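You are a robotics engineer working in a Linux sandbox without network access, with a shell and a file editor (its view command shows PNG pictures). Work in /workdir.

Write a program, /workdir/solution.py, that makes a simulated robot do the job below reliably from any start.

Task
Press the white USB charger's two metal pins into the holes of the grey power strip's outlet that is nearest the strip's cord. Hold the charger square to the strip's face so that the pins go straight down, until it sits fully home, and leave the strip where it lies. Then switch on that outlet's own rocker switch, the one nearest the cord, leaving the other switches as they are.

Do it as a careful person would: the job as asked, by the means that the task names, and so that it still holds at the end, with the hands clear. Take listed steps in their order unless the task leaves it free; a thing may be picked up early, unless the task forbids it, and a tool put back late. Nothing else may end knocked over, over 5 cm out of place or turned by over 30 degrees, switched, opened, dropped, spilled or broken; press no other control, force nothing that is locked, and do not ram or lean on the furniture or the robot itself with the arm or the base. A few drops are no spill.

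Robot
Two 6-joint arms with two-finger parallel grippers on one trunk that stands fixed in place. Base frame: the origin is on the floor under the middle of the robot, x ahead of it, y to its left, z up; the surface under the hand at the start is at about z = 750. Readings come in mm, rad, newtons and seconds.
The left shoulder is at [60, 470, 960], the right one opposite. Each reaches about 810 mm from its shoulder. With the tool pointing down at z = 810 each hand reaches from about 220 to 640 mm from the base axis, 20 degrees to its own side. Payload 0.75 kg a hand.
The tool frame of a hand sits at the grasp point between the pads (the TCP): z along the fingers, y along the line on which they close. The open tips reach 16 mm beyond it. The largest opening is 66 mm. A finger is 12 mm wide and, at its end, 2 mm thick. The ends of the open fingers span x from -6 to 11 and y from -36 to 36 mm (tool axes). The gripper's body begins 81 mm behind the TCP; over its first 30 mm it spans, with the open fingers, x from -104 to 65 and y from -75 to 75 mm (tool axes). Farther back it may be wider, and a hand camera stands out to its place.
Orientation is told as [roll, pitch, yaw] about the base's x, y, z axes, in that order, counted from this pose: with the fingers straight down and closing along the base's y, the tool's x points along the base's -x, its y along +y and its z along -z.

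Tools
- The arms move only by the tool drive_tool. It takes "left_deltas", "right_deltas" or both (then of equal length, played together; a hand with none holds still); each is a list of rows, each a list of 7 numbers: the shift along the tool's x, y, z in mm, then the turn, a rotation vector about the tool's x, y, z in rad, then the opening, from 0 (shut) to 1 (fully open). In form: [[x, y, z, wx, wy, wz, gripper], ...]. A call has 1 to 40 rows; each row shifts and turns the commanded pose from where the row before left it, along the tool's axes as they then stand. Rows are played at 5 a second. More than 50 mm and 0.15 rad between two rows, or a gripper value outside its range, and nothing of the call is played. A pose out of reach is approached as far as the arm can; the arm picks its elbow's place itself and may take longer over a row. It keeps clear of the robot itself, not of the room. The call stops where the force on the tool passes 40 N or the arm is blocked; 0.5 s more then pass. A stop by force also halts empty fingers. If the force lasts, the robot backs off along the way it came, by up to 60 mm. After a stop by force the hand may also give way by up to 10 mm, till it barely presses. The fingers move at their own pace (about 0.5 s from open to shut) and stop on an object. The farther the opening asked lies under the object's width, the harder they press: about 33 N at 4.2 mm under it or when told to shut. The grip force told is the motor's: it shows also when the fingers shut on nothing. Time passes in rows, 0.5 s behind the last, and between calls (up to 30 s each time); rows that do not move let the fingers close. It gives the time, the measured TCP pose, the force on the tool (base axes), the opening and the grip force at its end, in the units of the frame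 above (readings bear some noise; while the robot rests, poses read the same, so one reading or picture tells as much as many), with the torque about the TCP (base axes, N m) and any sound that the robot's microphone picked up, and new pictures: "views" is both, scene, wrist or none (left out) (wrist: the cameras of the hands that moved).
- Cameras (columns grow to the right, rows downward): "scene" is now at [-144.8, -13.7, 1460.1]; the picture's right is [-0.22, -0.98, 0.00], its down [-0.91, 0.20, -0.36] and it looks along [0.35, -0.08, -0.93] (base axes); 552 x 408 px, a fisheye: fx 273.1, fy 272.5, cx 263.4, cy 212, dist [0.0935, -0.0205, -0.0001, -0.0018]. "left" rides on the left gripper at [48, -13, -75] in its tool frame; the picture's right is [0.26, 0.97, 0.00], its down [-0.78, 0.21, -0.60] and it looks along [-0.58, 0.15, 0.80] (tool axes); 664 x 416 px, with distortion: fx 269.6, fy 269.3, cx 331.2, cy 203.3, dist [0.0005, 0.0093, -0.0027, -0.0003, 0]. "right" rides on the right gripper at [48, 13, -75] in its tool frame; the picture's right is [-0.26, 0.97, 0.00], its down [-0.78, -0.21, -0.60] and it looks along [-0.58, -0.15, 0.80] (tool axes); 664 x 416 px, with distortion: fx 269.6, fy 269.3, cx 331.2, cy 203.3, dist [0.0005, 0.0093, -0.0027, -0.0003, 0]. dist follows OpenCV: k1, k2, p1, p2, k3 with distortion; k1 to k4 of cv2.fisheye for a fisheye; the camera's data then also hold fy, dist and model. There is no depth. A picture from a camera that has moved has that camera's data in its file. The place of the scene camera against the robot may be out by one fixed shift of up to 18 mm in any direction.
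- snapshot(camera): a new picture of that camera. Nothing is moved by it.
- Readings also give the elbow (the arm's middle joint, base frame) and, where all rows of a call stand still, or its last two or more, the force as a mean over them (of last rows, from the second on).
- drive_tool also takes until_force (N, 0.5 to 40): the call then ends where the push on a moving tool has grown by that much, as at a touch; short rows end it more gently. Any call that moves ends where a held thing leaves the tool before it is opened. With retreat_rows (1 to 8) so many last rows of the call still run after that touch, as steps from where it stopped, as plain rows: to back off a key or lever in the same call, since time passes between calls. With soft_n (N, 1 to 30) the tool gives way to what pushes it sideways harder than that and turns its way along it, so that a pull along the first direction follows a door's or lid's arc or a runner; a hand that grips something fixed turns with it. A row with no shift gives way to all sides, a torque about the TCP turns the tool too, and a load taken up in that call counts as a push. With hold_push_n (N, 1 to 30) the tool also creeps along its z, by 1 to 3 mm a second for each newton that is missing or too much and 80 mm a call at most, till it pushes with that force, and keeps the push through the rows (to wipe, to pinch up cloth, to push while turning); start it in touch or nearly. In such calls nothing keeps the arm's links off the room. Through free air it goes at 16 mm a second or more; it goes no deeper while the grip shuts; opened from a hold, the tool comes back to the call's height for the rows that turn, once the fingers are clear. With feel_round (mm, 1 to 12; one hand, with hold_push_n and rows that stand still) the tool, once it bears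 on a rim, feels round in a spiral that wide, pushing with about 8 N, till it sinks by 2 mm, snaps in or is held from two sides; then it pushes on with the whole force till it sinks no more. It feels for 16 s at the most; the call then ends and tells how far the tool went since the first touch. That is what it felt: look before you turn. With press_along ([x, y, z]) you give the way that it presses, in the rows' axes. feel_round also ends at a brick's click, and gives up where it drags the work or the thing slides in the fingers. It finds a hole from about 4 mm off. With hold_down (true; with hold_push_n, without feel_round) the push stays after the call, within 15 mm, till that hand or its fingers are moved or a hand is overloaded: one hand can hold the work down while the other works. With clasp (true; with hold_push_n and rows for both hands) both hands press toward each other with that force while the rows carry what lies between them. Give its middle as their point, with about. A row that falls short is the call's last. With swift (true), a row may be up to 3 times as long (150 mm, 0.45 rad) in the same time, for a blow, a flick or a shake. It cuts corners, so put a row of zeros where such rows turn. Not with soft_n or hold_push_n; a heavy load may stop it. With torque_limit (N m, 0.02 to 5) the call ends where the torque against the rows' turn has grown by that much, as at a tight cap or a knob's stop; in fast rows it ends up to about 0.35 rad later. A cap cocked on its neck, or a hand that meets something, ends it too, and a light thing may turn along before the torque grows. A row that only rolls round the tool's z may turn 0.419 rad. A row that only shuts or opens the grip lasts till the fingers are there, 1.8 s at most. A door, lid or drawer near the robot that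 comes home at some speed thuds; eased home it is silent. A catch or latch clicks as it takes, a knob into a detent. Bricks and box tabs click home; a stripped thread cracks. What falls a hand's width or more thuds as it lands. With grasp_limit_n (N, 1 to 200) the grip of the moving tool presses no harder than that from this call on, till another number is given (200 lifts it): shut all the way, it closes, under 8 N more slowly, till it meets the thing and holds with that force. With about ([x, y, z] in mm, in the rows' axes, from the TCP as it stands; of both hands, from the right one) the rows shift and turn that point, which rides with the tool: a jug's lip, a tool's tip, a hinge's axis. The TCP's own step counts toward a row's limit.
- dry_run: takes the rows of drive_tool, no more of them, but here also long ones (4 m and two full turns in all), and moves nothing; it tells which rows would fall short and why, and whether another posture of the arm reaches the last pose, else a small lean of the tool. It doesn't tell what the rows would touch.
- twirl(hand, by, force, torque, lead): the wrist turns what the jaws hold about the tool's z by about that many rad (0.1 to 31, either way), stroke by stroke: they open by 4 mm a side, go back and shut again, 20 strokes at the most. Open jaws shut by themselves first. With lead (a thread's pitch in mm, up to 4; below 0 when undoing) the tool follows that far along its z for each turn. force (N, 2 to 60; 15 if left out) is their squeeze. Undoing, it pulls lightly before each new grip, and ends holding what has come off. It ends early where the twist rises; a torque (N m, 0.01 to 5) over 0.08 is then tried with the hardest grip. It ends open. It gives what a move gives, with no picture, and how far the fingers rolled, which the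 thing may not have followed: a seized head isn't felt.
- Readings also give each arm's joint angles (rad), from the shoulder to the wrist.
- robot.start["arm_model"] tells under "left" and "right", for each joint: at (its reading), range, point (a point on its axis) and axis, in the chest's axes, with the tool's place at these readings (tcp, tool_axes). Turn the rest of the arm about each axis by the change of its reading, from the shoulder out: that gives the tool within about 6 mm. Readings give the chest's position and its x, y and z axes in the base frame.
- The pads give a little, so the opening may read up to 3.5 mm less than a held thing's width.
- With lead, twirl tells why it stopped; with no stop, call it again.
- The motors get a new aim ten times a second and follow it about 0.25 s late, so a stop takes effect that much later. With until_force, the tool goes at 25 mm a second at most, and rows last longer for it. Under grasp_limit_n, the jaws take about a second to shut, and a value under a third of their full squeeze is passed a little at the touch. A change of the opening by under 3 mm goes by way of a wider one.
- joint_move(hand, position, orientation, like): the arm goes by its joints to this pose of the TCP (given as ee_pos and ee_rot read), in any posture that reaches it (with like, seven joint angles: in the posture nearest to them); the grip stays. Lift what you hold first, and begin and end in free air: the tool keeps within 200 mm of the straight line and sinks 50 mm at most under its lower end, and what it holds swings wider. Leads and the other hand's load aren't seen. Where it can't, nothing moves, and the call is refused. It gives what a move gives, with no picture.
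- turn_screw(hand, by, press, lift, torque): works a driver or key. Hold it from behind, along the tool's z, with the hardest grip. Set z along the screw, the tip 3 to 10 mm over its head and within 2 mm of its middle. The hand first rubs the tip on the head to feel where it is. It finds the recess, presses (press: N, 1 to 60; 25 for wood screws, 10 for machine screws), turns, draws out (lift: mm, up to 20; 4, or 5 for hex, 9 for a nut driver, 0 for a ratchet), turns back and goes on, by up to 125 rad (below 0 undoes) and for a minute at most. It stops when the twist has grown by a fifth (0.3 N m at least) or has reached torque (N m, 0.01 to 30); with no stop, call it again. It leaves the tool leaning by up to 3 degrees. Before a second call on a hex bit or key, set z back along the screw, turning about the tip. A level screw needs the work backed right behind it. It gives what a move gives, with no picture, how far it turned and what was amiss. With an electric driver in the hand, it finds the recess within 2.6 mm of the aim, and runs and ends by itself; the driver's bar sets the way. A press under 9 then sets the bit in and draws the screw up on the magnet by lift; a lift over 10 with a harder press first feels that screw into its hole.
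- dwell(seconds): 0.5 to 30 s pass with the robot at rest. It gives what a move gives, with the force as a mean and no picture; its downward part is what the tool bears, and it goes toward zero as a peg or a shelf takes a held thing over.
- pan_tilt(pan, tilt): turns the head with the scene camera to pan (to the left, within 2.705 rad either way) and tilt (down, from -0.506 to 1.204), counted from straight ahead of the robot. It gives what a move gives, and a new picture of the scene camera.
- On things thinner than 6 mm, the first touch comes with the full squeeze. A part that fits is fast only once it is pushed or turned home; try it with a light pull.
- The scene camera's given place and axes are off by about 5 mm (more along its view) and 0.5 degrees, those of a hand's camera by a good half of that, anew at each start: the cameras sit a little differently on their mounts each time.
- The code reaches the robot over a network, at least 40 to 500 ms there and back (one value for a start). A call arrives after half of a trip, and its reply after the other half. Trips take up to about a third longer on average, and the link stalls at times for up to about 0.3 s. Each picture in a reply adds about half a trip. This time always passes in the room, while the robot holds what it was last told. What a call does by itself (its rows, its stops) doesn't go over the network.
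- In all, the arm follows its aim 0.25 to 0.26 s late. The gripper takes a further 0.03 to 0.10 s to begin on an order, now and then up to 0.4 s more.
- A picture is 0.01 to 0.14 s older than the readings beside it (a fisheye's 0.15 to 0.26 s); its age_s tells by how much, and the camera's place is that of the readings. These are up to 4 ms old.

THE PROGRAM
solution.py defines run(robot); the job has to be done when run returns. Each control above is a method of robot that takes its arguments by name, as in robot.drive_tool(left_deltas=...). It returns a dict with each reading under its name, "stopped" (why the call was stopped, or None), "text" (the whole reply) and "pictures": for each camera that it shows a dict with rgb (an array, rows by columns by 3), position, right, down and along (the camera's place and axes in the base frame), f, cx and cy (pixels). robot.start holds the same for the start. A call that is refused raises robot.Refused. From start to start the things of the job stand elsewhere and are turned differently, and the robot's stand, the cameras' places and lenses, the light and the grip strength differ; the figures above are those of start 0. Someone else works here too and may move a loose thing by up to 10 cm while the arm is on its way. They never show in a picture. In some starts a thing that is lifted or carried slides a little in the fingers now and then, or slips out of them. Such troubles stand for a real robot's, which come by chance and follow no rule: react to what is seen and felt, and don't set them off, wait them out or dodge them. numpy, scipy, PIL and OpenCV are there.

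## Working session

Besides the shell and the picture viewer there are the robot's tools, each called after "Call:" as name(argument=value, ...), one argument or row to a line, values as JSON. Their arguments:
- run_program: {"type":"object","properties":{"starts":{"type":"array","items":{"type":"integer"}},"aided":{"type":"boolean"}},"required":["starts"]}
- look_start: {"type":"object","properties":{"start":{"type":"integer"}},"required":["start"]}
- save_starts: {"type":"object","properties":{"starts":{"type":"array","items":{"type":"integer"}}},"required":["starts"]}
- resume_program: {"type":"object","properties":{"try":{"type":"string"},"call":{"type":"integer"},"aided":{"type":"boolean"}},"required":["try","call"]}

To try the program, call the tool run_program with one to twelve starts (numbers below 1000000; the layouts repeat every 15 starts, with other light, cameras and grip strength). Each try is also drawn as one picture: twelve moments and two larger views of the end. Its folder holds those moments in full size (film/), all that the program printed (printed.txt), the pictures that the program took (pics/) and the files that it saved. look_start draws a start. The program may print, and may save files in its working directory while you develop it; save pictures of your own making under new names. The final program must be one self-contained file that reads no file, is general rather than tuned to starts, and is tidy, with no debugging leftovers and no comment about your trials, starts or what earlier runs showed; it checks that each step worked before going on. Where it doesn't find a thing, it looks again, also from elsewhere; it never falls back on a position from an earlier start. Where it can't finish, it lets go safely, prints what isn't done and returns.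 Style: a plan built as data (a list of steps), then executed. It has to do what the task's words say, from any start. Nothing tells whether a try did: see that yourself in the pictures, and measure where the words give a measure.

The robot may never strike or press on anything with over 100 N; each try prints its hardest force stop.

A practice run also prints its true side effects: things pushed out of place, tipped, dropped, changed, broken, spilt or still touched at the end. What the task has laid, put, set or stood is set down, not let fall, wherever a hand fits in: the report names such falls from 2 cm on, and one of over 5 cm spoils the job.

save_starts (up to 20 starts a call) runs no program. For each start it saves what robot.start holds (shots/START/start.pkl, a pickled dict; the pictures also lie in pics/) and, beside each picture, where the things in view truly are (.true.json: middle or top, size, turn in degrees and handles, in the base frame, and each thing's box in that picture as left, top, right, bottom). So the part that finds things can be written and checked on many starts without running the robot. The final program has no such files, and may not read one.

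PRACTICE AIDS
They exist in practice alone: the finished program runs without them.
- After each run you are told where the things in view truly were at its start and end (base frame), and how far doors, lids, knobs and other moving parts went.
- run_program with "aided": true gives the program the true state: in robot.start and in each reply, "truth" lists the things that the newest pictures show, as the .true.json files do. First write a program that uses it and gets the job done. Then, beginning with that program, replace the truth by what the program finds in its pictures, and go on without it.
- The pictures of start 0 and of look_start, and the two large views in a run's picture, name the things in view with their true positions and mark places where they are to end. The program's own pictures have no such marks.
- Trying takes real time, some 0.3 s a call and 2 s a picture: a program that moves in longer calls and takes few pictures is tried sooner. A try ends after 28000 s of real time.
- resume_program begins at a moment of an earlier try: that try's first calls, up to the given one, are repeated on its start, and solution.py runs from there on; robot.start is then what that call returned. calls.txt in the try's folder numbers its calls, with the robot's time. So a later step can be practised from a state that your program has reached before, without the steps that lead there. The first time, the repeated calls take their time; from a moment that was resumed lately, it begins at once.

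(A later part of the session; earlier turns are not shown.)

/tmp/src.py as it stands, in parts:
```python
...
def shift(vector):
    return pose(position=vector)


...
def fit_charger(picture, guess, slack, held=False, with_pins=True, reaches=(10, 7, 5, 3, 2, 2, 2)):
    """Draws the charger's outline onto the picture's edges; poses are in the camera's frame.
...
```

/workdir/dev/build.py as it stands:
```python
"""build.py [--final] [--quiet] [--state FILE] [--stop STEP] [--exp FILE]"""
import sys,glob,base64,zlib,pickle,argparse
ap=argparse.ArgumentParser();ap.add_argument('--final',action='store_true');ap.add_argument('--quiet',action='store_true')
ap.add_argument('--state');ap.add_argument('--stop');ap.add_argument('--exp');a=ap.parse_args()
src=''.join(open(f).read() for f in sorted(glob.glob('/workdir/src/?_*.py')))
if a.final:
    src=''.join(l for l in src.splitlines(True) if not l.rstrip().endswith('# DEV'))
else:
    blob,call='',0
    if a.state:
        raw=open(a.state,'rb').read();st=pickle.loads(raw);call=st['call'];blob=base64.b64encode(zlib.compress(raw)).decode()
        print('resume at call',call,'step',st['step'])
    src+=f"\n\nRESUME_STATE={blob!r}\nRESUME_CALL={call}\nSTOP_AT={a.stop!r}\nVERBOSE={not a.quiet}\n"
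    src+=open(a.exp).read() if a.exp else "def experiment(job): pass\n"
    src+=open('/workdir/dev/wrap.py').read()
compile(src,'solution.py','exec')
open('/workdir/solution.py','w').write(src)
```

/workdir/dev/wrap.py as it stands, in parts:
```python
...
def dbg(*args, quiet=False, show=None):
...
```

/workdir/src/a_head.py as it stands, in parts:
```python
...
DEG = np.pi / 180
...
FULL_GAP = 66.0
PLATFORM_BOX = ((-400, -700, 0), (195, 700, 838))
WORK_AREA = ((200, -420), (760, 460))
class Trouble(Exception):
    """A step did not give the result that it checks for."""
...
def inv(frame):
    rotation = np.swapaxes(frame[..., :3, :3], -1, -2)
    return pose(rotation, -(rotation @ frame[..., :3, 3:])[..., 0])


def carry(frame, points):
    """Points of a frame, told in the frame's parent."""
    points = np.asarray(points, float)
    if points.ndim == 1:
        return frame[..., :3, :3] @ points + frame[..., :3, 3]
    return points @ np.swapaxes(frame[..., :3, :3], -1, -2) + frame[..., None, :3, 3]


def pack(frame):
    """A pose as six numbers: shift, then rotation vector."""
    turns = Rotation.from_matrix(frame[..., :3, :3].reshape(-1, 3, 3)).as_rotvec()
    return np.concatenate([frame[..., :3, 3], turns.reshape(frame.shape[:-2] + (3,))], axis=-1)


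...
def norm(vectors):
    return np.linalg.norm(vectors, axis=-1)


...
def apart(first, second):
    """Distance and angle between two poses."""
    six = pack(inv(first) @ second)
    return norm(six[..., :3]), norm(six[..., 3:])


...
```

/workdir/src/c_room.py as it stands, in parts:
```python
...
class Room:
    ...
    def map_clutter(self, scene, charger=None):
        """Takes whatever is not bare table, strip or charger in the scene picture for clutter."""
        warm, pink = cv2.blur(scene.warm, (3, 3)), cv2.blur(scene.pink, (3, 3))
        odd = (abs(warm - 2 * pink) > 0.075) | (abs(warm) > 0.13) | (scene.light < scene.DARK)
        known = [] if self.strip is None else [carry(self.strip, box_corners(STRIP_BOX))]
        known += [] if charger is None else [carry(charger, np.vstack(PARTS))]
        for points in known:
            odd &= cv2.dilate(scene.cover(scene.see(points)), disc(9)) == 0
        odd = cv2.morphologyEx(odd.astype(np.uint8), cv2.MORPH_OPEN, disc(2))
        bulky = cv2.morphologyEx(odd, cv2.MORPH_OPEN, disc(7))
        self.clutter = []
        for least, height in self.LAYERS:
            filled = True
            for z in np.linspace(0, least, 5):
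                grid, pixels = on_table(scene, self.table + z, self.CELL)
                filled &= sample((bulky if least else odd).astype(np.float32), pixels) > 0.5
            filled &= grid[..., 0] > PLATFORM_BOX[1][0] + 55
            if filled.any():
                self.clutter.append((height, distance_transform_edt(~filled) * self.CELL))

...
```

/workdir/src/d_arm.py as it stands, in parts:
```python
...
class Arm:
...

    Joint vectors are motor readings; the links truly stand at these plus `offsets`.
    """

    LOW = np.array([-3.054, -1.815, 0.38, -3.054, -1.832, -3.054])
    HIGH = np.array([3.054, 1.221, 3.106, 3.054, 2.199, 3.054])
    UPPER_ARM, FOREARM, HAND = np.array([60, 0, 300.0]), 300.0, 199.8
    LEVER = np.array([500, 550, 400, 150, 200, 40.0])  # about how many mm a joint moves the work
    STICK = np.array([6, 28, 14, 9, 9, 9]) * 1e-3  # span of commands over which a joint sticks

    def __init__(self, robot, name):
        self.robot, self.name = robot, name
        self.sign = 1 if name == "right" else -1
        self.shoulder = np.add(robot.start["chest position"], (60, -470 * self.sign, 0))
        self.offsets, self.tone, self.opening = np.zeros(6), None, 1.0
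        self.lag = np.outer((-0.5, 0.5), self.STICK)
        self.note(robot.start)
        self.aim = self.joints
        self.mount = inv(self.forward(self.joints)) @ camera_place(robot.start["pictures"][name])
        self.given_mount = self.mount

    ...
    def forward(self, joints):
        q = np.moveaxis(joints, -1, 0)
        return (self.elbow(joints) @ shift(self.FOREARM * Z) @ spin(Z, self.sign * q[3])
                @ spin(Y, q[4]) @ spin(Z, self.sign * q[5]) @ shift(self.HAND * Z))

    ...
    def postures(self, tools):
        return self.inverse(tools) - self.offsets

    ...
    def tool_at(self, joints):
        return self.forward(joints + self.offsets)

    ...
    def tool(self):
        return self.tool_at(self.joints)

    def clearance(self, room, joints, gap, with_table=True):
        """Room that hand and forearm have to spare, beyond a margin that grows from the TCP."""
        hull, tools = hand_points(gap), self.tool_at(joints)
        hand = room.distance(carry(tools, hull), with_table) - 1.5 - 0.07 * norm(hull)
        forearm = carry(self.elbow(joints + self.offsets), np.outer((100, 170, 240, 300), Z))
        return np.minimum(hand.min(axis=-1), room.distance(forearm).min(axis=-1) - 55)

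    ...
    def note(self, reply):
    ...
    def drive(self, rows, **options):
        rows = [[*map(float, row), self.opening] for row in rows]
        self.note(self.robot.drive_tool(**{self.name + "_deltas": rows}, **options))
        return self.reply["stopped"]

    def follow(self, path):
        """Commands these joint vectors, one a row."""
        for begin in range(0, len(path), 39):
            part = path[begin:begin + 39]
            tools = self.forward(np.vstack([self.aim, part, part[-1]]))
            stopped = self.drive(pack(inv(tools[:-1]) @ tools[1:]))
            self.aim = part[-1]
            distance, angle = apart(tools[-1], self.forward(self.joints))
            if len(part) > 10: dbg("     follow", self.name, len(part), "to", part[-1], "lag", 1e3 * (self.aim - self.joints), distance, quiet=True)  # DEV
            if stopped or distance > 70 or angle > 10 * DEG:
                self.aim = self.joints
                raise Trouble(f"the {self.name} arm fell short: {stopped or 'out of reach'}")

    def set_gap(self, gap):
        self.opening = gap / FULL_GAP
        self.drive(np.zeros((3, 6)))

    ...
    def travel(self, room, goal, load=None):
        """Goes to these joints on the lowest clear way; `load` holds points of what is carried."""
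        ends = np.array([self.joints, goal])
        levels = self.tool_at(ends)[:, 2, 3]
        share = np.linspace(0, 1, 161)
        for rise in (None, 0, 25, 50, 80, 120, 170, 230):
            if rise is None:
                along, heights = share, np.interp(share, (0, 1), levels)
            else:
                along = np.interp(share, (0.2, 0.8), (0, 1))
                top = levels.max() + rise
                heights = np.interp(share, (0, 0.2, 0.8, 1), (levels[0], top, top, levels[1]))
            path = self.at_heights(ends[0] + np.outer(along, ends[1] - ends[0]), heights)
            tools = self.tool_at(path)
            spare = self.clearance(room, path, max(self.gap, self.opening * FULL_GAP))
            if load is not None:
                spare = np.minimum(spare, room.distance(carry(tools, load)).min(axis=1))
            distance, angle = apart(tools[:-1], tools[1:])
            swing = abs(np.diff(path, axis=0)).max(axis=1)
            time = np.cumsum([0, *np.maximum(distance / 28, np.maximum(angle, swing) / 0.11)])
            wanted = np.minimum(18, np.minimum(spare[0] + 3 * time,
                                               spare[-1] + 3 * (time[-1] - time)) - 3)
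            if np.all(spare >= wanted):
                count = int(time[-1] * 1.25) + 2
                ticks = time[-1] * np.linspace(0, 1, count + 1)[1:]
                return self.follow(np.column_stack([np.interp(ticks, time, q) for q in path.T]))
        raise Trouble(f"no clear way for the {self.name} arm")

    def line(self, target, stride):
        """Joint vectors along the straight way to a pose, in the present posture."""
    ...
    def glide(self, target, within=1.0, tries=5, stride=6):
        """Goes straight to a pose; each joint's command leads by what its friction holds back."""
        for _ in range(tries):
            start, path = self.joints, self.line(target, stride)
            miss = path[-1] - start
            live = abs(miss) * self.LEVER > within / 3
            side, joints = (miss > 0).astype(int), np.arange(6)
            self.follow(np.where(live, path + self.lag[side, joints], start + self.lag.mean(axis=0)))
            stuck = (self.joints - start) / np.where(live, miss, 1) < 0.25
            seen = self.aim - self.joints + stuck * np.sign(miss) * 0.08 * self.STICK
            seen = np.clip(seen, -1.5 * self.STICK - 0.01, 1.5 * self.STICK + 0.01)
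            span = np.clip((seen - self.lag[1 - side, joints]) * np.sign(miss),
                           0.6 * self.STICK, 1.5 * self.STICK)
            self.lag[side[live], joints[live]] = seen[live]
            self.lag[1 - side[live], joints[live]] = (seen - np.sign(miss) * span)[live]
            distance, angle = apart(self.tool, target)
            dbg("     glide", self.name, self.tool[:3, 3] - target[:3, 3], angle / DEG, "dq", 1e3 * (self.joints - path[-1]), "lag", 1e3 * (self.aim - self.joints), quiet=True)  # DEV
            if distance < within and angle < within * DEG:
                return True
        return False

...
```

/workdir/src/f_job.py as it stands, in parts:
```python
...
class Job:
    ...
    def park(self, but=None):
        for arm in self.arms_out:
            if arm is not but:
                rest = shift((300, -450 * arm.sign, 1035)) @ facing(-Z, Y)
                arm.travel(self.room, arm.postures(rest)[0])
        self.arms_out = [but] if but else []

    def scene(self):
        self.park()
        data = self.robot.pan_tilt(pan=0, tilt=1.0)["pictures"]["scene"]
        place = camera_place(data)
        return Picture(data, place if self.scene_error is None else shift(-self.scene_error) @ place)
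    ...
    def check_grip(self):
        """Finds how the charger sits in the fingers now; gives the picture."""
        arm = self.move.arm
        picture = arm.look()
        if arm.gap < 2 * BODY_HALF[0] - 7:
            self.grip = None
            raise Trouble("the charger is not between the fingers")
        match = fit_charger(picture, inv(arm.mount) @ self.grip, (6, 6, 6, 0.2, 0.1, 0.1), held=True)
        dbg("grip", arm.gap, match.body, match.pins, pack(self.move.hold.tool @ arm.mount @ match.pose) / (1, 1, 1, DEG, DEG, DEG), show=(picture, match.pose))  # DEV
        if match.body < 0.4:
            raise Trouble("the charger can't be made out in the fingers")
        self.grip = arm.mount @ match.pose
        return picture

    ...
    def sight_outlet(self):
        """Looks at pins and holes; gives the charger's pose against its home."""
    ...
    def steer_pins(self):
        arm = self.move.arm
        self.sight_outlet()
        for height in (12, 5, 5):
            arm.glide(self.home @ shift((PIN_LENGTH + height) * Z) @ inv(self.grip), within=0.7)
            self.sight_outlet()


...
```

```bash
cd /workdir; python3 - <<'EOF'
p='src/a_head.py';s=open(p).read()
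s=s.replace("PLATFORM_BOX = ((-400, -700, 0), (195, 700, 838))","PLATFORM_BOX = ((-400, -700, 0), (176, 700, 835))")
open(p,'w').write(s)
p='src/c_room.py';s=open(p).read()
s=s.replace("PLATFORM_BOX[1][0] + 55","PLATFORM_BOX[1][0] + 74")
open(p,'w').write(s)
p='src/d_arm.py';s=open(p).read()
s=s.replace('''    STICK = np.array([6, 28, 14, 9, 9, 9]) * 1e-3  # span of commands over which a joint sticks
''','')
s=s.replace('''        self.lag = np.outer((-0.5, 0.5), self.STICK)
        self.note(robot.start)
        self.aim = self.joints
''','''        self.note(robot.start)
        self.aim, self.lag = self.joints, self.usual_lag(self.joints)
''')
s=s.replace('''    def clearance(self''','''    def usual_lag(self, joints):
        """By how much friction keeps each joint behind its command, turning down and turning up."""
        reach = norm((carry(self.forward(joints), -self.HAND * Z) - self.shoulder)[..., :2])
        light = np.array([(-2.5, -12, -10, -4, -4, -3), (2.5, 14, 7, 4, 6, 3)])
        per_mm = np.outer((-0.1, -0.012), np.eye(6)[1])
        return 1e-3 * (light + np.multiply.outer(np.maximum(reach - 300, 0), per_mm))

    def clearance(self''')
old=s[s.index('    def follow('):s.index('    def set_gap(')]
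new='''    def rows_along(self, path):
        """Rows that command these joint vectors one after the other, split where too long."""
        steps = [self.aim]
        for joints in path:
            distance, angle = apart(self.forward(steps[-1]), self.forward(joints))
            count = int(max(distance / 42, angle / 0.135)) + 1
            steps += list(np.linspace(steps[-1], joints, count + 1)[1:])
        tools = self.forward(np.array(steps))
        return pack(inv(tools[:-1]) @ tools[1:])

    def follow(self, path):
        rows = self.rows_along([*path, path[-1]])
        stopped = None
        while len(rows) and not stopped:
            stopped, rows = self.drive(rows[:40]), rows[40:]
        self.aim = path[-1]
        distance, angle = apart(self.forward(self.aim), self.forward(self.joints))
        if len(path) > 10: dbg("     follow", self.name, len(path), "to", path[-1], "lag", 1e3 * (self.aim - self.joints), distance, quiet=True)  # DEV
        if stopped or distance > 60 or angle > 10 * DEG:
            self.aim = self.joints
            raise Trouble(f"the {self.name} arm fell short: {stopped or 'out of reach'}")

'''
s=s.replace(old,new)
old=s[s.index("                return self.follow(np.column_stack([np.interp(ticks"):s.index('        raise Trouble(f"no clear way')]
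new='''                path = np.column_stack([np.interp(ticks, time, q) for q in path.T])
                way = np.clip(np.diff(path, axis=0, prepend=ends[:1]) / 0.004, -1, 1)
                down, up = np.moveaxis(self.usual_lag(path), 1, 0)
                self.follow(path + (up + down + way * (up - down)) / 2)
                self.lag = self.usual_lag(goal)
                dbg("     travel", self.name, rise, self.tool[:3, 3] - tools[-1, :3, 3], quiet=True)  # DEV
                return
'''
s=s.replace(old,new)
old=s[s.index("            stuck = (self.joints - start)"):s.index('            self.lag[side[live], joints[live]] = seen[live]')]
new='''            usual = np.diff(self.usual_lag(start), axis=0)[0]
            stuck = (self.joints - start) / np.where(live, miss, 1) < 0.25
            seen = self.aim - self.joints + stuck * np.sign(miss) * 0.03 * usual
            seen = np.clip(seen, -1.2 * usual - 0.02, 1.2 * usual + 0.02)
            span = np.clip((seen - self.lag[1 - side, joints]) * np.sign(miss),
                           0.5 * usual, 1.5 * usual)
'''
s=s.replace(old,new)
open(p,'w').write(s)
p='src/f_job.py';s=open(p).read()
s=s.replace('''                arm.travel(self.room, arm.postures(rest)[0])
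        self.arms_out = [but] if but else []
''','''                arm.travel(self.room, arm.postures(rest)[0])
                arm.follow([arm.joints])
        if but and but not in self.arms_out:
            but.drive(np.zeros((1, 6)))
            but.aim = but.joints
        self.arms_out = [but] if but else []
''')
open(p,'w').write(s)
EOF
python3 dev/build.py
```

```text
(no output)
```

Call:
run_program(
  starts=[3],
  aided=true,
)

```text
start 3: the program ran to its end; ended at 260 s after 109 calls; force stops 0; side effects: charger is still touched; picture: runs/009_start3/film.png
truly, at the start (base frame, mm): USB charger middle [510.0, -94.0, 769.0], turned -143.0 degrees; power strip middle [445.0, 134.0, 766.0], turned 70.0 degrees; fifth outlet switch middle [364.0, 145.0, 784.0], turned to -11.0 degrees (shut -11.0, open 11.0); sealer arm middle [622.0, -703.0, 920.0], turned to -0.0 degrees (shut 0.0, open 70.0); pillow biscuit middle [444.0, -506.0, 755.0], turned -102.0 degrees; chocolate tart middle [460.0, -482.0, 766.0], turned -33.0 degrees; pillow biscuit middle [449.0, -486.0, 755.0], turned -68.0 degrees; pillow biscuit middle [434.0, -467.0, 755.0], turned -3.0 degrees; pillow biscuit middle [434.0, -456.0, 765.0], turned 32.0 degrees; sealer outlet switch middle [405.0, 130.0, 784.0], turned to 11.0 degrees (shut -11.0, open 11.0); pillow biscuit middle [454.0, -460.0, 755.0], turned 20.0 degrees; pillow biscuit middle [432.0, -450.0, 755.0], turned 27.0 degrees; pillow biscuit middle [440.0, -434.0, 767.0], turned 23.0 degrees; third outlet switch middle [445.0, 115.0, 784.0], turned to -11.0 degrees (shut -11.0, open 11.0); pillow biscuit middle [427.0, -435.0, 755.0], turned 16.0 degrees; pillow biscuit middle [409.0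, -429.0, 755.0], turned -69.0 degrees
truly, at the end (base frame, mm): USB charger middle [375.0, 173.0, 815.0], turned 70.0 degrees; power strip middle [445.0, 134.0, 766.0], turned 70.0 degrees; fifth outlet switch middle [364.0, 145.0, 784.0], turned to -11.0 degrees (shut -11.0, open 11.0); sealer outlet switch middle [405.0, 130.0, 784.0], turned to 11.0 degrees (shut -11.0, open 11.0); third outlet switch middle [445.0, 115.0, 784.0], turned to -11.0 degrees (shut -11.0, open 11.0); second outlet switch middle [486.0, 100.0, 784.0], turned to 11.0 degrees (shut -11.0, open 11.0); first outlet switch middle [526.0, 85.0, 784.0], turned to 11.0 degrees (shut -11.0, open 11.0); pillow biscuit middle [409.0, -429.0, 755.0], turned -69.0 degrees; pillow biscuit middle [434.0, -456.0, 765.0], turned 32.0 degrees; pillow biscuit middle [440.0, -434.0, 767.0], turned 23.0 degrees; pillow biscuit middle [427.0, -435.0, 755.0], turned 16.0 degrees; pillow biscuit middle [432.0, -450.0, 755.0], turned 27.0 degrees; pillow biscuit middle [434.0, -467.0, 755.0], turned -3.0 degrees; chocolate tart middle [460.0, -482.0, 766.0], turned -33.0 degrees; chocolate tart middle [454.0, -432.0, 756.0], turned -72.0 degrees; pillow biscuit middle [449.0, -486.0, 755.0], turned -68.0 degrees
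truly, parts that move: fifth outlet switch turns from -11 (shut) to 11 (open) degrees: -11 at the start, -11 to -11 on the way, -11 at the end; sealer arm turns from 0 (shut) to 70 (open) degrees: -0 at the start, -0 to -0 on the way, -0 at the end; sealer outlet switch turns from -11 (shut) to 11 (open) degrees: 11 at the start, 11 to 11 on the way, 11 at the end; third outlet switch turns from -11 (shut) to 11 (open) degrees: -11 at the start, -11 to -11 on the way, -11 at the end; second outlet switch turns from -11 (shut) to 11 (open) degrees: 11 at the start, 11 to 11 on the way, 11 at the end; first outlet switch turns from -11 (shut) to 11 (open) degrees: 11 at the start, 11 to 11 on the way, 11 at the end; kitchen scale tare button slides from 0 (shut) to 2 (open) mm: -0 at the start, -0 to -0 on the way, -0 at the end
[0] == find the strip
[11] == calibrate the arms
[38] calibrated 12 misfit 1.29 strip [376.28 179.14 783.11] -20.30
[38] left [ 1.42  0.02  0.15 -3.48 -0.31  1.16] [ 1.71  1.33  2.25 -0.    0.28  0.15]
[38] right [ 1.08  0.21 -0.06 -3.16  0.09  1.28] [-1.68 -3.05  7.85 -0.07 -0.34 -0.19]
[38] == find the charger
[41] scene strip error [ 5.59  1.77 -0.  ]
[45] charger [503.32 -94.29 762.59] up [-0.03  1.   -0.05] pins [0.83 0.56 0.05] scene [504.52 -96.18 769.11]
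[45] == lay the charger handy
[45] move right [ 0.24  0.2  -0.95] 58.00 1.00 (array([420.  , -60.  , 769.11]), array([ 0.87, -0.5 , -0.  ]))
[51] near look 0.97 1.00 [ 2.35  4.83  0.65 -2.41  2.35  0.31]
[54] near look 0.99 0.62 [-0.03  0.3  -0.02 -0.61 -0.24  0.78]
[58] grip 30.80 0.88 0.00 [-0.38  0.95  0.01  0.48  0.26  0.59]
[60] grip 30.80 0.93 0.00 [-0.34  0.67 -0.09 -0.05  0.11  0.25]
[69] scene strip error [-1.61  0.5  -0.  ]
[73] charger [420.6  -59.17 768.22] up [0.   1.   0.01] pins [ 0.87 -0.49 -0.01] scene [424.41 -60.14 769.11]
[73] move left [ 0.55 -0.31 -0.77] 58.00 0.07 None
[73] == take the charger
[83] near look 0.98 1.00 [ 0.19  1.7   1.59 -0.41 -0.53  0.05]
[87] near look 0.86 1.00 [ 0.06 -0.52 -0.26  0.44 -0.02 -0.42]
[95] grip 30.80 0.95 1.00 [-0.29  1.56 -0.23  0.24  0.73  0.83]
[95] == bring it to the outlet
[95] seats [1.31 9.43]
[96] == steer the pins to the holes
[97] grip 30.80 0.93 1.00 [-0.3   1.76 -0.12 -0.12  0.61  1.05]
[97] outlet 10 [-0.46  0.07 -0.18 -0.31  0.09 -0.03]
[97]    tips [-2.51  0.15 22.8 ] [ 0.01  0.61 -0.02]
[102] grip 30.80 0.54 0.94 [ 0.02  0.98 -0.1   5.84  2.4  -1.03]
[102] outlet 8 [-0.41 -0.02 -0.06 -0.16  0.12 -0.07]
[102]    tips [-0.26  0.24 12.63] [ 5.77  1.89 -2.25]
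[106] grip 30.80 0.88 1.00 [-0.28  1.83 -0.14  0.06  0.53  0.7 ]
[106] outlet 10 [-0.41 -0.04 -0.03 -0.18  0.06  0.04]
[106]    tips [-0.16 -0.7   5.14] [-5.84 -1.53  1.65]
[109] grip 30.80 0.46 0.82 [-0.03  0.63  0.01 12.09  2.12 -1.1 ]
[109] outlet 9 [-0.48 -0.03  0.15 -0.33  0.04  0.11]
[109]    tips [0.27 1.99 5.63] [12.35  1.39 -1.96]
calls 109 cpu 18
```

```bash
cd /workdir; ls runs/009_start3; grep -E "glide|travel" runs/009_start3/debug.txt | cut -c1-170; python3 - <<'EOF'
import cv2,numpy as np
ims=[cv2.imread(f'/workdir/runs/009_start3/seen_{n:03d}.jpg')[100:700,300:1100] for n in (97,102,106,109)]
cv2.imwrite('/workdir/pics/a.png',np.vstack([np.hstack(ims[:2]),np.hstack(ims[2:])]))
EOF
```

```text
calls.txt
debug.txt
film
film.png
log.pkl
pics
printed.txt
seen_051.jpg
seen_054.jpg
seen_058.jpg
seen_060.jpg
seen_083.jpg
seen_087.jpg
seen_095.jpg
seen_097.jpg
seen_102.jpg
seen_106.jpg
seen_109.jpg
solution.py
state_000.pkl
state_011.pkl
state_038.pkl
state_045.pkl
state_073.pkl
state_095.pkl
state_096.pkl
[1]      travel left None [-0.4 -0.1 -0.8]
[3]      travel right None [-2.2 -1.  -0.7]
[8]      travel left None [ 0.11 -0.92 -2.46]
[10]      travel left None [-0.46  1.28 -5.42]
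[12]      travel left None [-1.01  1.06 -4.07]
[14]      travel left 25 [-0.06  2.66 -5.37]
[16]      travel left None [-0.61 -0.11 -3.72]
[18]      travel left None [ 0.12  1.03 -3.66]
[20]      travel left None [-0.91  0.47 -2.38]
[22]      travel left None [-0.8   1.14 -3.32]
[24]      travel left None [-0.9  0.1 -0.6]
[27]      travel right None [ 0.34 -0.24 -7.18]
[29]      travel right None [ 0.24 -0.57 -7.05]
[31]      travel right None [ 0.18 -0.37 -7.16]
[33]      travel right None [-0.09 -0.96 -7.61]
[35]      travel right None [ 1.07  0.12 -8.2 ]
[37]      travel right None [ 1.1  -1.53 -8.05]
[39]      travel right None [ 0.34  1.58 -1.59]
[44]      travel right 0 [-0.39 -0.3  -5.75]
[47]      travel right 0 [ 0.91 -1.47 -4.63]
[48]      glide right [ 0.11 -2.09 -5.43] 0.84 dq [-0.83 11.66 -5.12 -8.08  6.77  4.17] lag [  0.1  -45.23  12.12  12.08 -10.77  -2.43]
[49]      glide right [ 0.34 -0.19  0.57] 0.58 dq [-1.93  0.44 -3.31  5.19  4.5   4.11] lag [  1.1  -47.03  15.43   7.13 -15.57   0.06]
[50]      glide right [ 0.46 -1.24  0.03] 0.29 dq [-1.52 -1.27  2.21 -2.51 -0.42  4.73] lag [  4.02 -16.1   13.22   2.83 -15.15  -0.62]
[52]      glide right [ 0.94 -0.85 -4.66] 0.46 dq [-1.36 12.75 -9.05 -3.18  3.77 -0.45] lag [-1.14 -1.34 -0.95 10.31 -4.34 -2.55]
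[53]      glide right [0.87 0.04 0.02] 0.40 dq [-0.93 -1.37  3.95  0.17 -9.17 -3.19] lag [  5.1  -45.65   9.27   3.22  -5.97   2.96]
[55]      glide right [-0.8  -0.07 -0.68] 0.03 dq [ 0.71 -0.94  4.47  0.31 -3.53  0.59] lag [ 4.4  -0.39 -5.42  2.52 -2.44  2.41]
[57]      glide right [ 0.62  0.04 -0.69] 0.20 dq [ 0.02  3.99 -5.57 -2.43  3.56  3.84] lag [  1.61 -49.64   0.15   7.76  -1.    -2.29]
[59]      travel right None [ 1.97 -1.73  0.07]
[61]      glide right [ 1.4  -3.04 -5.1 ] 1.29 dq [ -2.07  13.17  -5.73  -9.4    6.62 -11.72] lag [  4.57  -1.99  -4.27   5.4  -10.62  -5.34]
[62]      glide right [-0.48 -0.8  -6.32] 0.94 dq [ -1.07  13.16  -3.43   2.64  -1.91 -13.68] lag [  5.64 -48.69  10.43   6.76  -8.71   1.96]
[63]      glide right [-0.58 -0.51  1.18] 0.75 dq [ -0.94  -5.42   5.73   3.77  -1.5  -15.02] lag [  1.76 -44.69   4.7    3.63  -2.57   1.34]
[64]      glide right [0.34 0.48 0.47] 0.23 dq [-0.78 -1.23  0.35  2.05 -2.85 -2.47] lag [ 1.73 -0.77 -4.62  0.71 -5.86  5.47]
[66]      glide right [ 0.24 -1.22 -1.04] 1.77 dq [ 0.37  0.45  3.83 -6.3  -1.05 34.05] lag [  1.52 -45.14  -8.45  13.06   5.43   0.02]
[67]      travel right None [ 0.41  0.48 -2.78]
[72]      travel right None [ 2.79 -1.55 -4.88]
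[74]      travel right None [-0.17 -0.14 -2.25]
[79]      travel left None [ 0.55  2.88 -6.08]
[80]      glide left [ 0.72  1.95 -4.03] 0.87 dq [ -0.3    6.73   0.44 -10.86   4.17   0.14] lag [  2.8  -41.52 -10.44   6.22  -1.88  -0.34]
[81]      glide left [0.42 0.82 0.35] 0.31 dq [ 0.04 -0.48 -0.66 -2.54  5.46 -0.53] lag [ -0.19 -42.41  -0.62   6.54  -0.29   0.67]
[82]      glide left [0.29 0.33 0.74] 0.42 dq [-0.03 -1.04 -0.62 -0.8   3.13 -6.97] lag [  0.22 -15.02  -1.75  -0.47  -7.13   6.44]
[84]      glide left [ 0.21  3.44 -6.79] 1.17 dq [  0.29  10.44   1.46 -14.06   8.04   4.9 ] lag [ -2.79   0.83   5.54  10.06 -15.17  -1.9 ]
[85]      glide left [-1.66 -0.95 -1.45] 0.72 dq [  0.19  -0.6    6.92   2.76 -14.13   6.65] lag [  0.1  -41.82  -7.91  11.3   -1.04  -5.15]
[86]      glide left [-0.29  0.83 -0.45] 0.55 dq [-0.06 -1.15  3.29 -0.66  0.38 10.6 ] lag [  0.25 -19.94 -13.73  12.72   3.58  -7.35]
[88]      glide left [0.62 0.05 2.17] 0.32 dq [-0.11 -1.94 -5.72 10.22 10.19 -8.54] lag [  2.91   2.76  -8.    -2.92 -11.6    6.64]
[89]      glide left [-0.89 -0.18 -1.55] 0.79 dq [ -1.03   0.03   5.43   2.67 -10.96 -12.77] lag [ 0.98  2.73  0.11 -5.59 -0.64  6.37]
[90]      glide left [ 0.04  1.67 -1.26] 0.25 dq [-0.55 -0.38  4.96 -5.48  0.76  5.5 ] lag [  3.45 -19.13 -13.35   8.56   3.6    1.14]
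[91]      glide left [ 0.68 -0.46  1.56] 0.28 dq [-0.07  0.22 -7.31  8.92  8.09 -6.45] lag [ -0.14 -20.14  -6.55  -2.51  -6.23  11.35]
[92]      glide left [ 0.28  1.16 -0.78] 0.84 dq [-1.11 -1.04  5.69 -7.47 -3.53 -7.44] lag [  1.37 -18.29  -3.74   0.96   2.13   0.38]
[94]      glide left [ 0.81  1.86 -1.52] 0.87 dq [-0.05  4.72 -7.35  4.4  16.85 -7.42] lag [  0.38 -46.54   3.61   0.56  -9.72   5.06]
[96]      travel left 0 [-1.5   1.03 -1.6 ]
[98]      glide left [ 1.48  0.27 -1.21] 0.32 dq [-0.53  5.07 -7.95 -7.84  0.48  6.87] lag [ 0.11  7.74 -2.05 11.84 -4.48 -9.87]
[99]      glide left [-0.77 -0.03 -1.49] 0.34 dq [-0.36  4.57  1.11  3.99  1.59 -2.31] lag [  2.86 -26.45   5.89   7.85  -0.35  -7.56]
[100]      glide left [-0.13  0.98 -1.26] 0.43 dq [ 0.2  -1.07  2.89 -4.53 -6.56  0.01] lag [ -0.38 -26.43  -5.5    4.36   2.08  -6.53]
[101]      glide left [-0.28 -0.2   0.57] 0.24 dq [ 0.29  0.31 -2.54 -2.8   4.57  4.6 ] lag [ 0.09  7.43 -3.47 11.16  2.51 -8.81]
[103]      glide left [ 0.61 -0.01  0.85] 0.35 dq [ 0.24 -4.31  2.62  2.4  -4.93 -0.33] lag [-2.74 11.75  3.27  8.76  7.44 -7.23]
[104]      glide left [-1.11  0.31 -0.54] 0.31 dq [-0.16  1.7   0.28 -2.79  3.63  0.76] lag [ 0.46 10.05 -5.51  7.15  3.81 -5.14]
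[105]      glide left [-0.62 -0.03  0.05] 0.33 dq [ 0.06  0.43  0.48 -0.09  2.52  4.31] lag [ -0.16 -26.86  -1.32  11.24  -5.01  -7.59]
[107]      glide left [-0.33  0.06 -0.91] 0.31 dq [-0.62  1.1   4.7   7.98 -3.24 -6.27] lag [  3.49 -27.96 -10.21  -0.83  -1.77   5.4 ]
[108]      glide left [ 0.09  0.43 -0.04] 0.21 dq [-0.26 -0.6  -0.63 -3.89 -0.25  0.46] lag [  3.75 -27.35  -9.57   3.06   4.06   4.95]
```

View /workdir/pics/a.png

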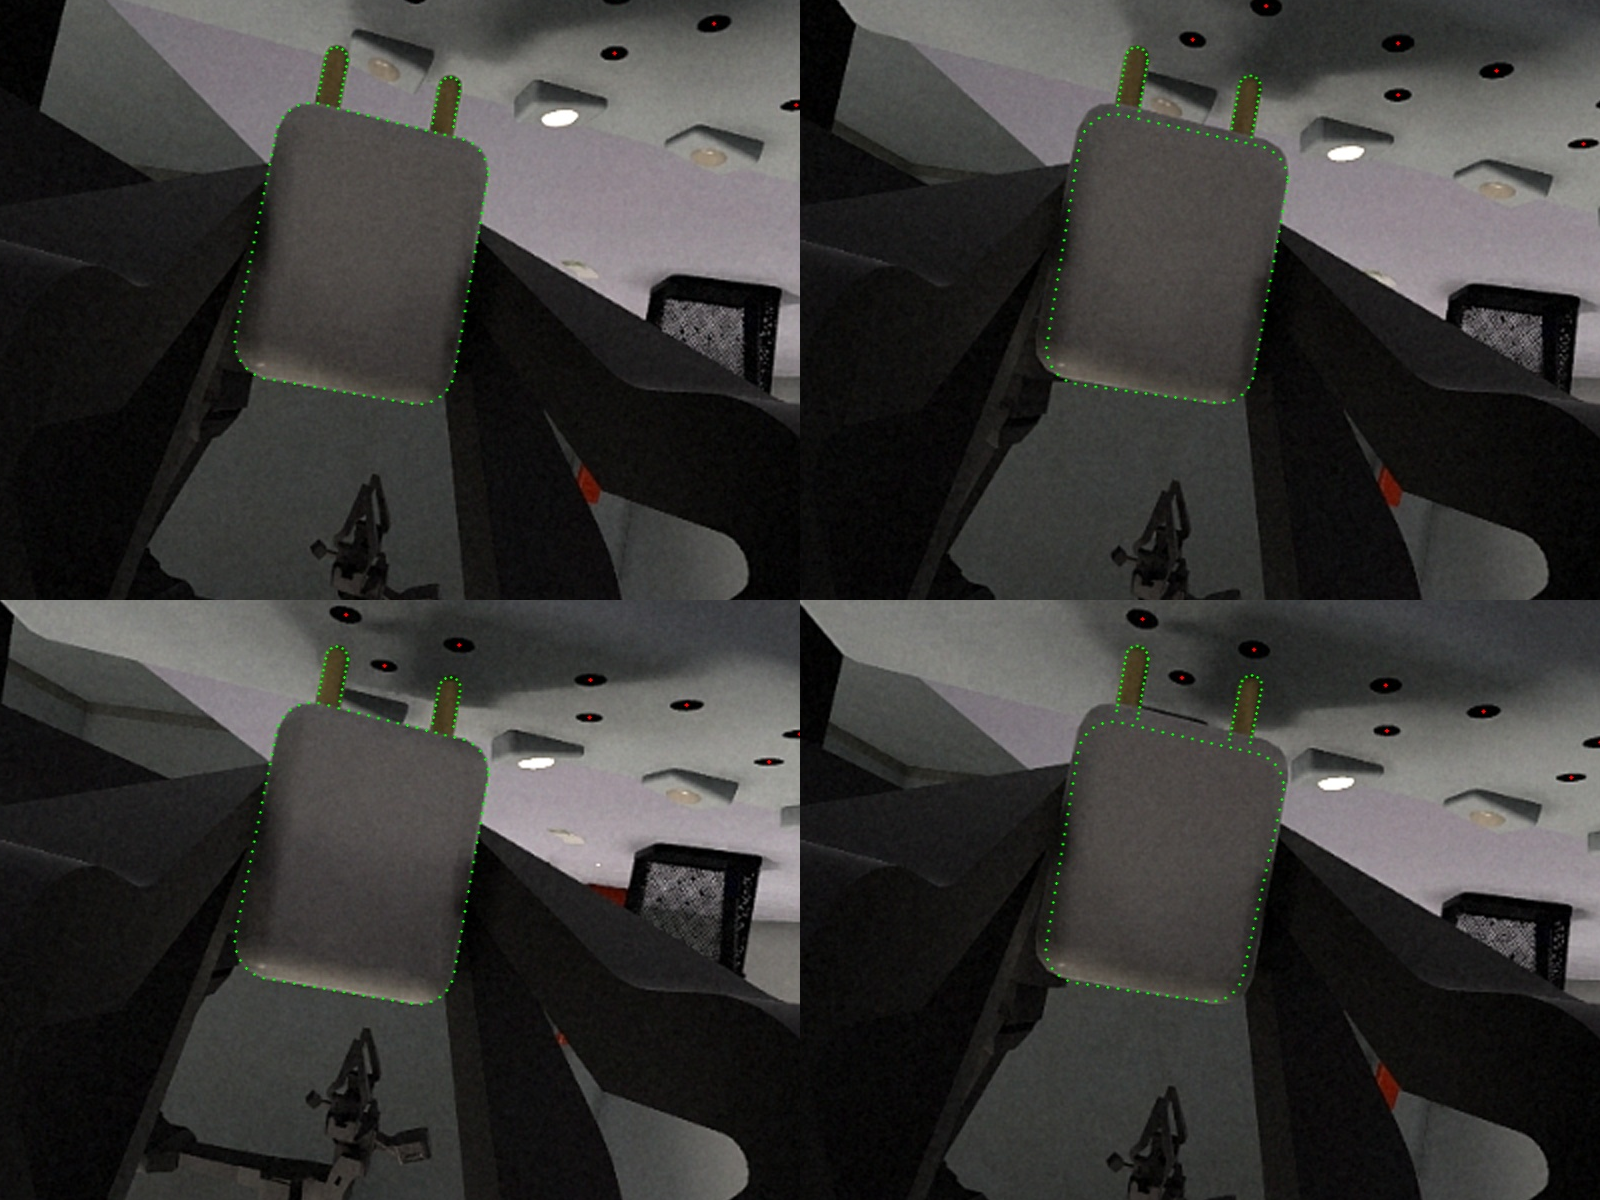

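```bash
cd /workdir; python3 - <<'EOF'
p='src/d_arm.py';s=open(p).read()
s=s.replace('''    LEVER = ''','''    STIFFNESS = np.array([130, 130, 130, 65, 65, 65]) * 1e3  # N mm / rad
    LEVER = ''')
s=s.replace('''    def clearance(self''','''    def strain(self, joints, point, force):
        """How far the commands must lead the joints to exert this force at a point of the tool."""
        moved = carry(self.tool_at(joints + 1e-4 * np.eye(6)), point)
        return (moved - carry(self.tool_at(joints), point)) @ force / 1e-4 / self.STIFFNESS

    def clearance(self''')
open(p,'w').write(s)
p='src/f_job.py';s=open(p).read()
s=s.replace('''        match = fit_charger(picture, inv(arm.mount) @ self.grip, (6, 6, 6, 0.2, 0.1, 0.1), held=True)
''','''        match = fit_charger(picture, inv(arm.mount) @ self.grip, (6, 6, 6, 0.2, 0.1, 0.1), held=True, reaches=(2, 2, 2))
        if match.body < 0.8:
            match = max(match, fit_charger(picture, inv(arm.mount) @ self.grip, (6, 6, 6, 0.2, 0.1, 0.1), held=True), key=lambda m: m.body)
''')
open(p,'w').write(s)
EOF
cat > dev/exp_push.py <<'EOF'
def experiment(job):
    job.steer_pins();arm=job.move.arm
    arm.glide(job.home@shift(15*Z)@inv(job.grip),within=.6);job.sight_outlet()
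    home,grip=job.home,job.grip
    for F in (0,0,3,6,9,12,15,20,25):
        off=inv(home)@arm.tool@grip;h=off[2,3]
        path=arm.line(home@shift(max(h-4,-1)*Z)@inv(grip),1.5)
        miss=path[-1]-arm.joints;way=np.clip(miss*arm.LEVER/.5,-1,1)
        down,up=arm.lag;lead=(up+down+way*(up-down))/2
        strain=arm.strain(arm.joints,grip[:3,3],-F*Z)
        arm.follow(path+lead+strain)
        off=inv(home)@arm.tool@grip
        dbg('F',F,'read',pack(off)/(1,1,1,DEG,DEG,DEG),arm.reply['left_force'],arm.reply['left_torque'],'lag',1e3*(arm.aim-arm.joints),[l for l in arm.reply['text'].split('\n') if 'sound' in l or 'click' in l])
        job.sight_outlet()
        dbg('    truth',[(t['centre'],t['yaw']) for t in arm.reply['truth'] if t['name'] in ('USB charger','power strip')])
EOF
python3 dev/build.py --state runs/009_start3/state_096.pkl --stop "steer the pins to the holes" --exp dev/exp_push.py
```

```text
resume at call 96 step steer the pins to the holes
```

Call:
resume_program(
  try="runs/009_start3",
  call=96,
  aided=true,
)

```text
start 3: the program ran to its end; ended at 289 s after 33 calls; force stops 0; side effects: charger is still touched; picture: runs/010_start3/film.png
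truly, at the start (base frame, mm): USB charger middle [510.0, -94.0, 769.0], turned -143.0 degrees; power strip middle [445.0, 134.0, 766.0], turned 70.0 degrees; fifth outlet switch middle [364.0, 145.0, 784.0], turned to -11.0 degrees (shut -11.0, open 11.0); sealer arm middle [622.0, -703.0, 920.0], turned to -0.0 degrees (shut 0.0, open 70.0); pillow biscuit middle [444.0, -506.0, 755.0], turned -102.0 degrees; chocolate tart middle [460.0, -482.0, 766.0], turned -33.0 degrees; pillow biscuit middle [449.0, -486.0, 755.0], turned -68.0 degrees; pillow biscuit middle [434.0, -467.0, 755.0], turned -3.0 degrees; pillow biscuit middle [434.0, -456.0, 765.0], turned 32.0 degrees; sealer outlet switch middle [405.0, 130.0, 784.0], turned to 11.0 degrees (shut -11.0, open 11.0); pillow biscuit middle [454.0, -460.0, 755.0], turned 20.0 degrees; pillow biscuit middle [432.0, -450.0, 755.0], turned 27.0 degrees; pillow biscuit middle [440.0, -434.0, 767.0], turned 23.0 degrees; third outlet switch middle [445.0, 115.0, 784.0], turned to -11.0 degrees (shut -11.0, open 11.0); pillow biscuit middle [427.0, -435.0, 755.0], turned 16.0 degrees; pillow biscuit middle [409.0, -429.0, 755.0], turned -69.0 degrees
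truly, at the end (base frame, mm): USB charger middle [375.0, 172.0, 796.0], turned 70.0 degrees; power strip middle [445.0, 133.0, 766.0], turned 70.0 degrees; sealer outlet switch middle [405.0, 128.0, 784.0], turned to 11.0 degrees (shut -11.0, open 11.0); third outlet switch middle [445.0, 114.0, 784.0], turned to -11.0 degrees (shut -11.0, open 11.0); second outlet switch middle [486.0, 99.0, 784.0], turned to 11.0 degrees (shut -11.0, open 11.0); first outlet switch middle [526.0, 84.0, 784.0], turned to 11.0 degrees (shut -11.0, open 11.0); pillow biscuit middle [409.0, -429.0, 755.0], turned -69.0 degrees; pillow biscuit middle [434.0, -456.0, 765.0], turned 32.0 degrees; pillow biscuit middle [440.0, -434.0, 767.0], turned 23.0 degrees; pillow biscuit middle [427.0, -435.0, 755.0], turned 16.0 degrees; pillow biscuit middle [432.0, -450.0, 755.0], turned 27.0 degrees; pillow biscuit middle [434.0, -467.0, 755.0], turned -3.0 degrees; chocolate tart middle [460.0, -482.0, 766.0], turned -33.0 degrees; chocolate tart middle [454.0, -432.0, 756.0], turned -72.0 degrees; pillow biscuit middle [449.0, -486.0, 755.0], turned -68.0 degrees; pillow biscuit middle [454.0, -460.0, 755.0], turned 20.0 degrees
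truly, parts that move: fifth outlet switch turns from -11 (shut) to 11 (open) degrees: -11 at the start, -11 to -11 on the way, -11 at the end; sealer arm turns from 0 (shut) to 70 (open) degrees: -0 at the start, -0 to -0 on the way, -0 at the end; sealer outlet switch turns from -11 (shut) to 11 (open) degrees: 11 at the start, 11 to 11 on the way, 11 at the end; third outlet switch turns from -11 (shut) to 11 (open) degrees: -11 at the start, -11 to -11 on the way, -11 at the end; second outlet switch turns from -11 (shut) to 11 (open) degrees: 11 at the start, 11 to 11 on the way, 11 at the end; kitchen scale tare button slides from 0 (shut) to 2 (open) mm: -0 at the start, -0 to -0 on the way, -0 at the end; first outlet switch turns from -11 (shut) to 11 (open) degrees: 11 at the start, 11 to 11 on the way, 11 at the end
 -6.64] [-0.24 -0.13 -0.86]
[117]     truth [([375.0, 172.0, 803.0], 69.0), ([445.0, 133.0, 766.0], 70.0)]
[118] F 6 read [ 0.65  0.11  4.51 -0.28  0.1   0.22] [-10.8, 7.1, 20.0] [0.02, 0.24, -0.18] lag [  3.16  30.79   1.43  -2.44 -18.2  -13.62] []
[119] grip 30.80 0.89 0.04 [-0.3   2.13 -0.17  0.89  0.54  0.76]
[119] outlet 8 [ 0.28 -0.62 -0.33 -0.33  0.08  0.03]
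[119]    tips [ 0.01  0.33 -8.63] [ 0.01  0.01 -0.26]
[119]     truth [([375.0, 172.0, 801.0], 70.0), ([445.0, 133.0, 766.0], 70.0)]
[120] F 9 read [ 0.38  0.08  0.2  -0.32  0.    0.21] [4.6, 0.4, 20.8] [0.14, 0.1, -0.3] lag [  3.25  35.45  15.28 -12.08 -20.55  -5.73] []
[121] grip 30.80 0.92 0.00 [-0.28  2.14 -0.13  0.96  0.57  0.77]
[121] outlet 8 [43.02 -0.34 -0.3  -0.31  0.02  0.05]
[121]    tips [-43.     0.15 -12.84] [ 0.01 -0.02 -0.23]
[121]     truth [([375.0, 172.0, 797.0], 70.0), ([445.0, 133.0, 766.0], 70.0)]
[122] F 12 read [ 0.45  0.09  0.1  -0.32  0.03  0.39] [-3.8, 2.4, 26.8] [0.17, 0.23, -0.33] lag [  3.28  48.86   6.05 -20.67 -25.36  -7.78] []
[123] grip 30.80 0.93 0.00 [-0.26  2.16 -0.05  1.    0.47  0.69]
[123] outlet 8 [ 0.03 -0.22 -0.31 -0.26  0.03  0.06]
[123]    tips [  0.15  -0.07 -12.93] [ 0.   -0.14 -0.2 ]
[123]     truth [([375.0, 172.0, 796.0], 70.0), ([445.0, 133.0, 766.0], 70.0)]
[124] F 15 read [ 0.5  -0.09 -0.1  -0.32  0.1   0.36] [-4.4, 3.8, 32.9] [0.32, 0.05, -0.18] lag [  2.83  57.03  11.64 -23.95 -28.71  -9.28] []
[125] grip 30.80 0.92 0.00 [-0.28  2.19  0.    1.16  0.53  0.75]
[125] outlet 8 [43.04 -0.3  -0.39 -0.23  0.06  0.04]
[125]    tips [-42.89   0.02 -12.95] [ 0.13 -0.05 -0.16]
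[125]     truth [([375.0, 172.0, 796.0], 70.0), ([445.0, 133.0, 766.0], 70.0)]
[126] F 20 read [ 0.59 -0.05 -0.2  -0.32  0.1   0.36] [-0.5, 2.7, 38.2] [-0.09, 0.29, -0.54] lag [  2.91  65.17  20.11 -30.95 -39.07  -9.51] []
[127] grip 30.80 0.92 0.00 [-0.32  2.22  0.02  1.38  0.65  0.57]
[127] outlet 8 [43.11 -0.28 -0.42 -0.28  0.06 -0.03]
[127]    tips [-42.89  -0.03 -12.99] [ 0.4   0.08 -0.27]
[127]     truth [([375.0, 172.0, 796.0], 70.0), ([445.0, 133.0, 766.0], 70.0)]
[128] F 25 read [ 0.6  -0.03 -2.21 -0.05 -0.02  0.95] [5.0, -1.5, 38.4] [-0.03, 0.07, -0.19] lag [  1.13  69.75  22.56 -47.35 -33.82  -4.95] []
[129] grip 30.80 0.92 0.00 [-0.18  2.15  1.92  1.02  0.63  0.37]
[129] outlet 8 [43.18 -0.24 -0.6  -0.31  0.04  0.  ]
[129]    tips [-42.87   0.04 -12.92] [ 0.35  0.03 -0.  ]
[129]     truth [([375.0, 172.0, 796.0], 70.0), ([445.0, 133.0, 766.0], 70.0)]
calls 129 cpu 5
```

```bash
cd /workdir; cut -c1-200 runs/010_start3/debug.txt | grep -v "grip 30" | head -40; python3 - <<'EOF'
import cv2,numpy as np
ims=[cv2.imread(f'/workdir/runs/010_start3/seen_{n:03d}.jpg')[0:500,300:1100] for n in (113,117,119,123)]
cv2.imwrite('/workdir/pics/a.png',np.vstack([np.hstack(ims[:2]),np.hstack(ims[2:])]))
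EOF
```

```text
[96] == steer the pins to the holes
[97] outlet 10 [-0.39 -0.12 -0.08 -0.3   0.08  0.03]
[97]    tips [-2.51  0.16 22.81] [0.07 0.65 0.12]
[98]      glide left [ 0.68  0.26 -1.02] 0.51 dq [-0.32  4.53 -6.47 -7.32  2.57 11.92] lag [  0.35   8.28  -3.53  11.32  -6.57 -14.92]
[99]      glide left [ 0.77  0.64 -2.08] 0.36 dq [-0.48  4.77 -3.39 -5.29 -2.94 -1.65] lag [  0.16 -26.66  10.39  16.61  -3.63 -13.27]
[100]      glide left [-1.78 -0.66 -0.31] 0.34 dq [ 1.41  0.5   5.01  7.38  1.36 -5.33] lag [  1.09 -28.21   5.37   9.23   4.64  -5.92]
[101]      glide left [-0.5  -0.25 -0.03] 0.38 dq [ 0.2   1.41 -0.67  0.73  3.27 -6.36] lag [ -2.7  -29.62  -2.86   3.88  -6.91  -8.56]
[102] outlet 10 [-0.46  0.34 -0.04 -0.2   0.1   0.04]
[102]    tips [ 0.25 -0.45 12.3 ] [ 0.16 -0.3  -0.44]
[103]      glide left [ 0.56  0.17 -0.85] 0.58 dq [ -0.67   2.14  -0.58   1.15  -2.05 -12.09] lag [-2.03  6.14  6.22  8.08 -5.16 -1.17]
[104]      glide left [-1.24  0.65 -0.55] 0.68 dq [-0.5   0.11  2.96 -1.19  1.69  9.21] lag [  1.59 -30.77   3.27   8.32   2.94  -7.39]
[105]      glide left [ 0.3  -0.09  0.62] 0.20 dq [ 0.35 -1.28 -1.63 -2.67  0.49  0.63] lag [  1.23 -10.93  -3.6    7.47  -5.64 -11.02]
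[106] outlet 9 [-0.68  0.16 -0.1  -0.33  0.09  0.02]
[106]    tips [1.01 0.26 5.87] [ 0.18 -0.3  -0.67]
[107]      glide left [0.44 0.2  0.4 ] 0.32 dq [ 0.12 -2.21  0.04 -2.33 -2.41 -1.42] lag [ -2.15 -28.56   4.85  10.41  -3.23  -7.45]
[108] outlet 9 [-0.64  0.14 -0.06 -0.27  0.09  0.01]
[108]    tips [0.38 0.54 5.48] [ 0.1  -0.3   0.18]
[109]      glide left [-0.59  0.22  0.82] 0.10 dq [ 0.26 -4.27  4.16  0.71 -1.62  0.68] lag [ 0.97 10.41 -7.81  5.49  4.56 -6.52]
[110]      glide left [ 0.19 -0.4  -0.18] 0.10 dq [ 0.97  0.28 -0.16  1.28 -2.12  0.64] lag [-1.3  10.12 -8.15  6.58  6.98 -9.17]
[111] outlet 9 [-0.32 -0.47 -0.38 -0.37 -0.01  0.13]
[111]    tips [0.22 0.48 2.1 ] [0.54 0.19 0.52]
[112] F 0 read [ 1.11 -0.54 12.83 -0.42 -0.11 -0.11] [-11.1, 3.6, 7.1] [0.28, -0.2, 0.12] lag [-0.71  9.46 -3.43  7.57 -0.57 -9.01] []
[113] outlet 6 [-0.55  0.35  0.04 -0.14  0.06 -0.06]
[113]    tips [ 1.46 -1.29 -0.6 ] [-0.48 -0.27 -0.66]
[113]     truth [([376.0, 171.0, 809.0], 69.0), ([445.0, 134.0, 766.0], 70.0)]
[114] F 0 read [ 1.28 -0.54 12.62 -0.54 -0.1  -0.11] [-3.4, 3.8, 10.6] [-0.1, 0.14, -0.12] lag [  3.21  13.63  10.03   5.84 -15.06 -11.64] []
[115] outlet 7 [43.09 -0.36 -0.15 -0.32  0.04  0.08]
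[115]    tips [-43.05   0.04  -2.96] [-0.23 -0.03 -0.9 ]
[115]     truth [([375.0, 172.0, 807.0], 69.0), ([445.0, 133.0, 766.0], 70.0)]
[116] F 3 read [ 0.22  0.02  6.79 -0.11 -0.08  0.05] [2.4, 1.2, 10.8] [-0.04, 0.14, -0.27] lag [ 1.76 20.12  8.58  3.79 -9.03 -8.32] []
[117] outlet 6 [-0.03 -0.64 -0.03 -0.3   0.04  0.14]
[117]    tips [-0.17  0.27 -6.64] [-0.24 -0.13 -0.86]
[117]     truth [([375.0, 172.0, 803.0], 69.0), ([445.0, 133.0, 766.0], 70.0)]
[118] F 6 read [ 0.65  0.11  4.51 -0.28  0.1   0.22] [-10.8, 7.1, 20.0] [0.02, 0.24, -0.18] lag [  3.16  30.79   1.43  -2.44 -18.2  -13.62] []
[119] outlet 8 [ 0.28 -0.62 -0.33 -0.33  0.08  0.03]
[119]    tips [ 0.01  0.33 -8.63] [ 0.01  0.01 -0.26]
[119]     truth [([375.0, 172.0, 801.0], 70.0), ([445.0, 133.0, 766.0], 70.0)]
[120] F 9 read [ 0.38  0.08  0.2  -0.32  0.    0.21] [4.6, 0.4, 20.8] [0.14, 0.1, -0.3] lag [  3.25  35.45  15.28 -12.08 -20.55  -5.73] []
[121] outlet 8 [43.02 -0.34 -0.3  -0.31  0.02  0.05]
[121]    tips [-43.     0.15 -12.84] [ 0.01 -0.02 -0.23]
```

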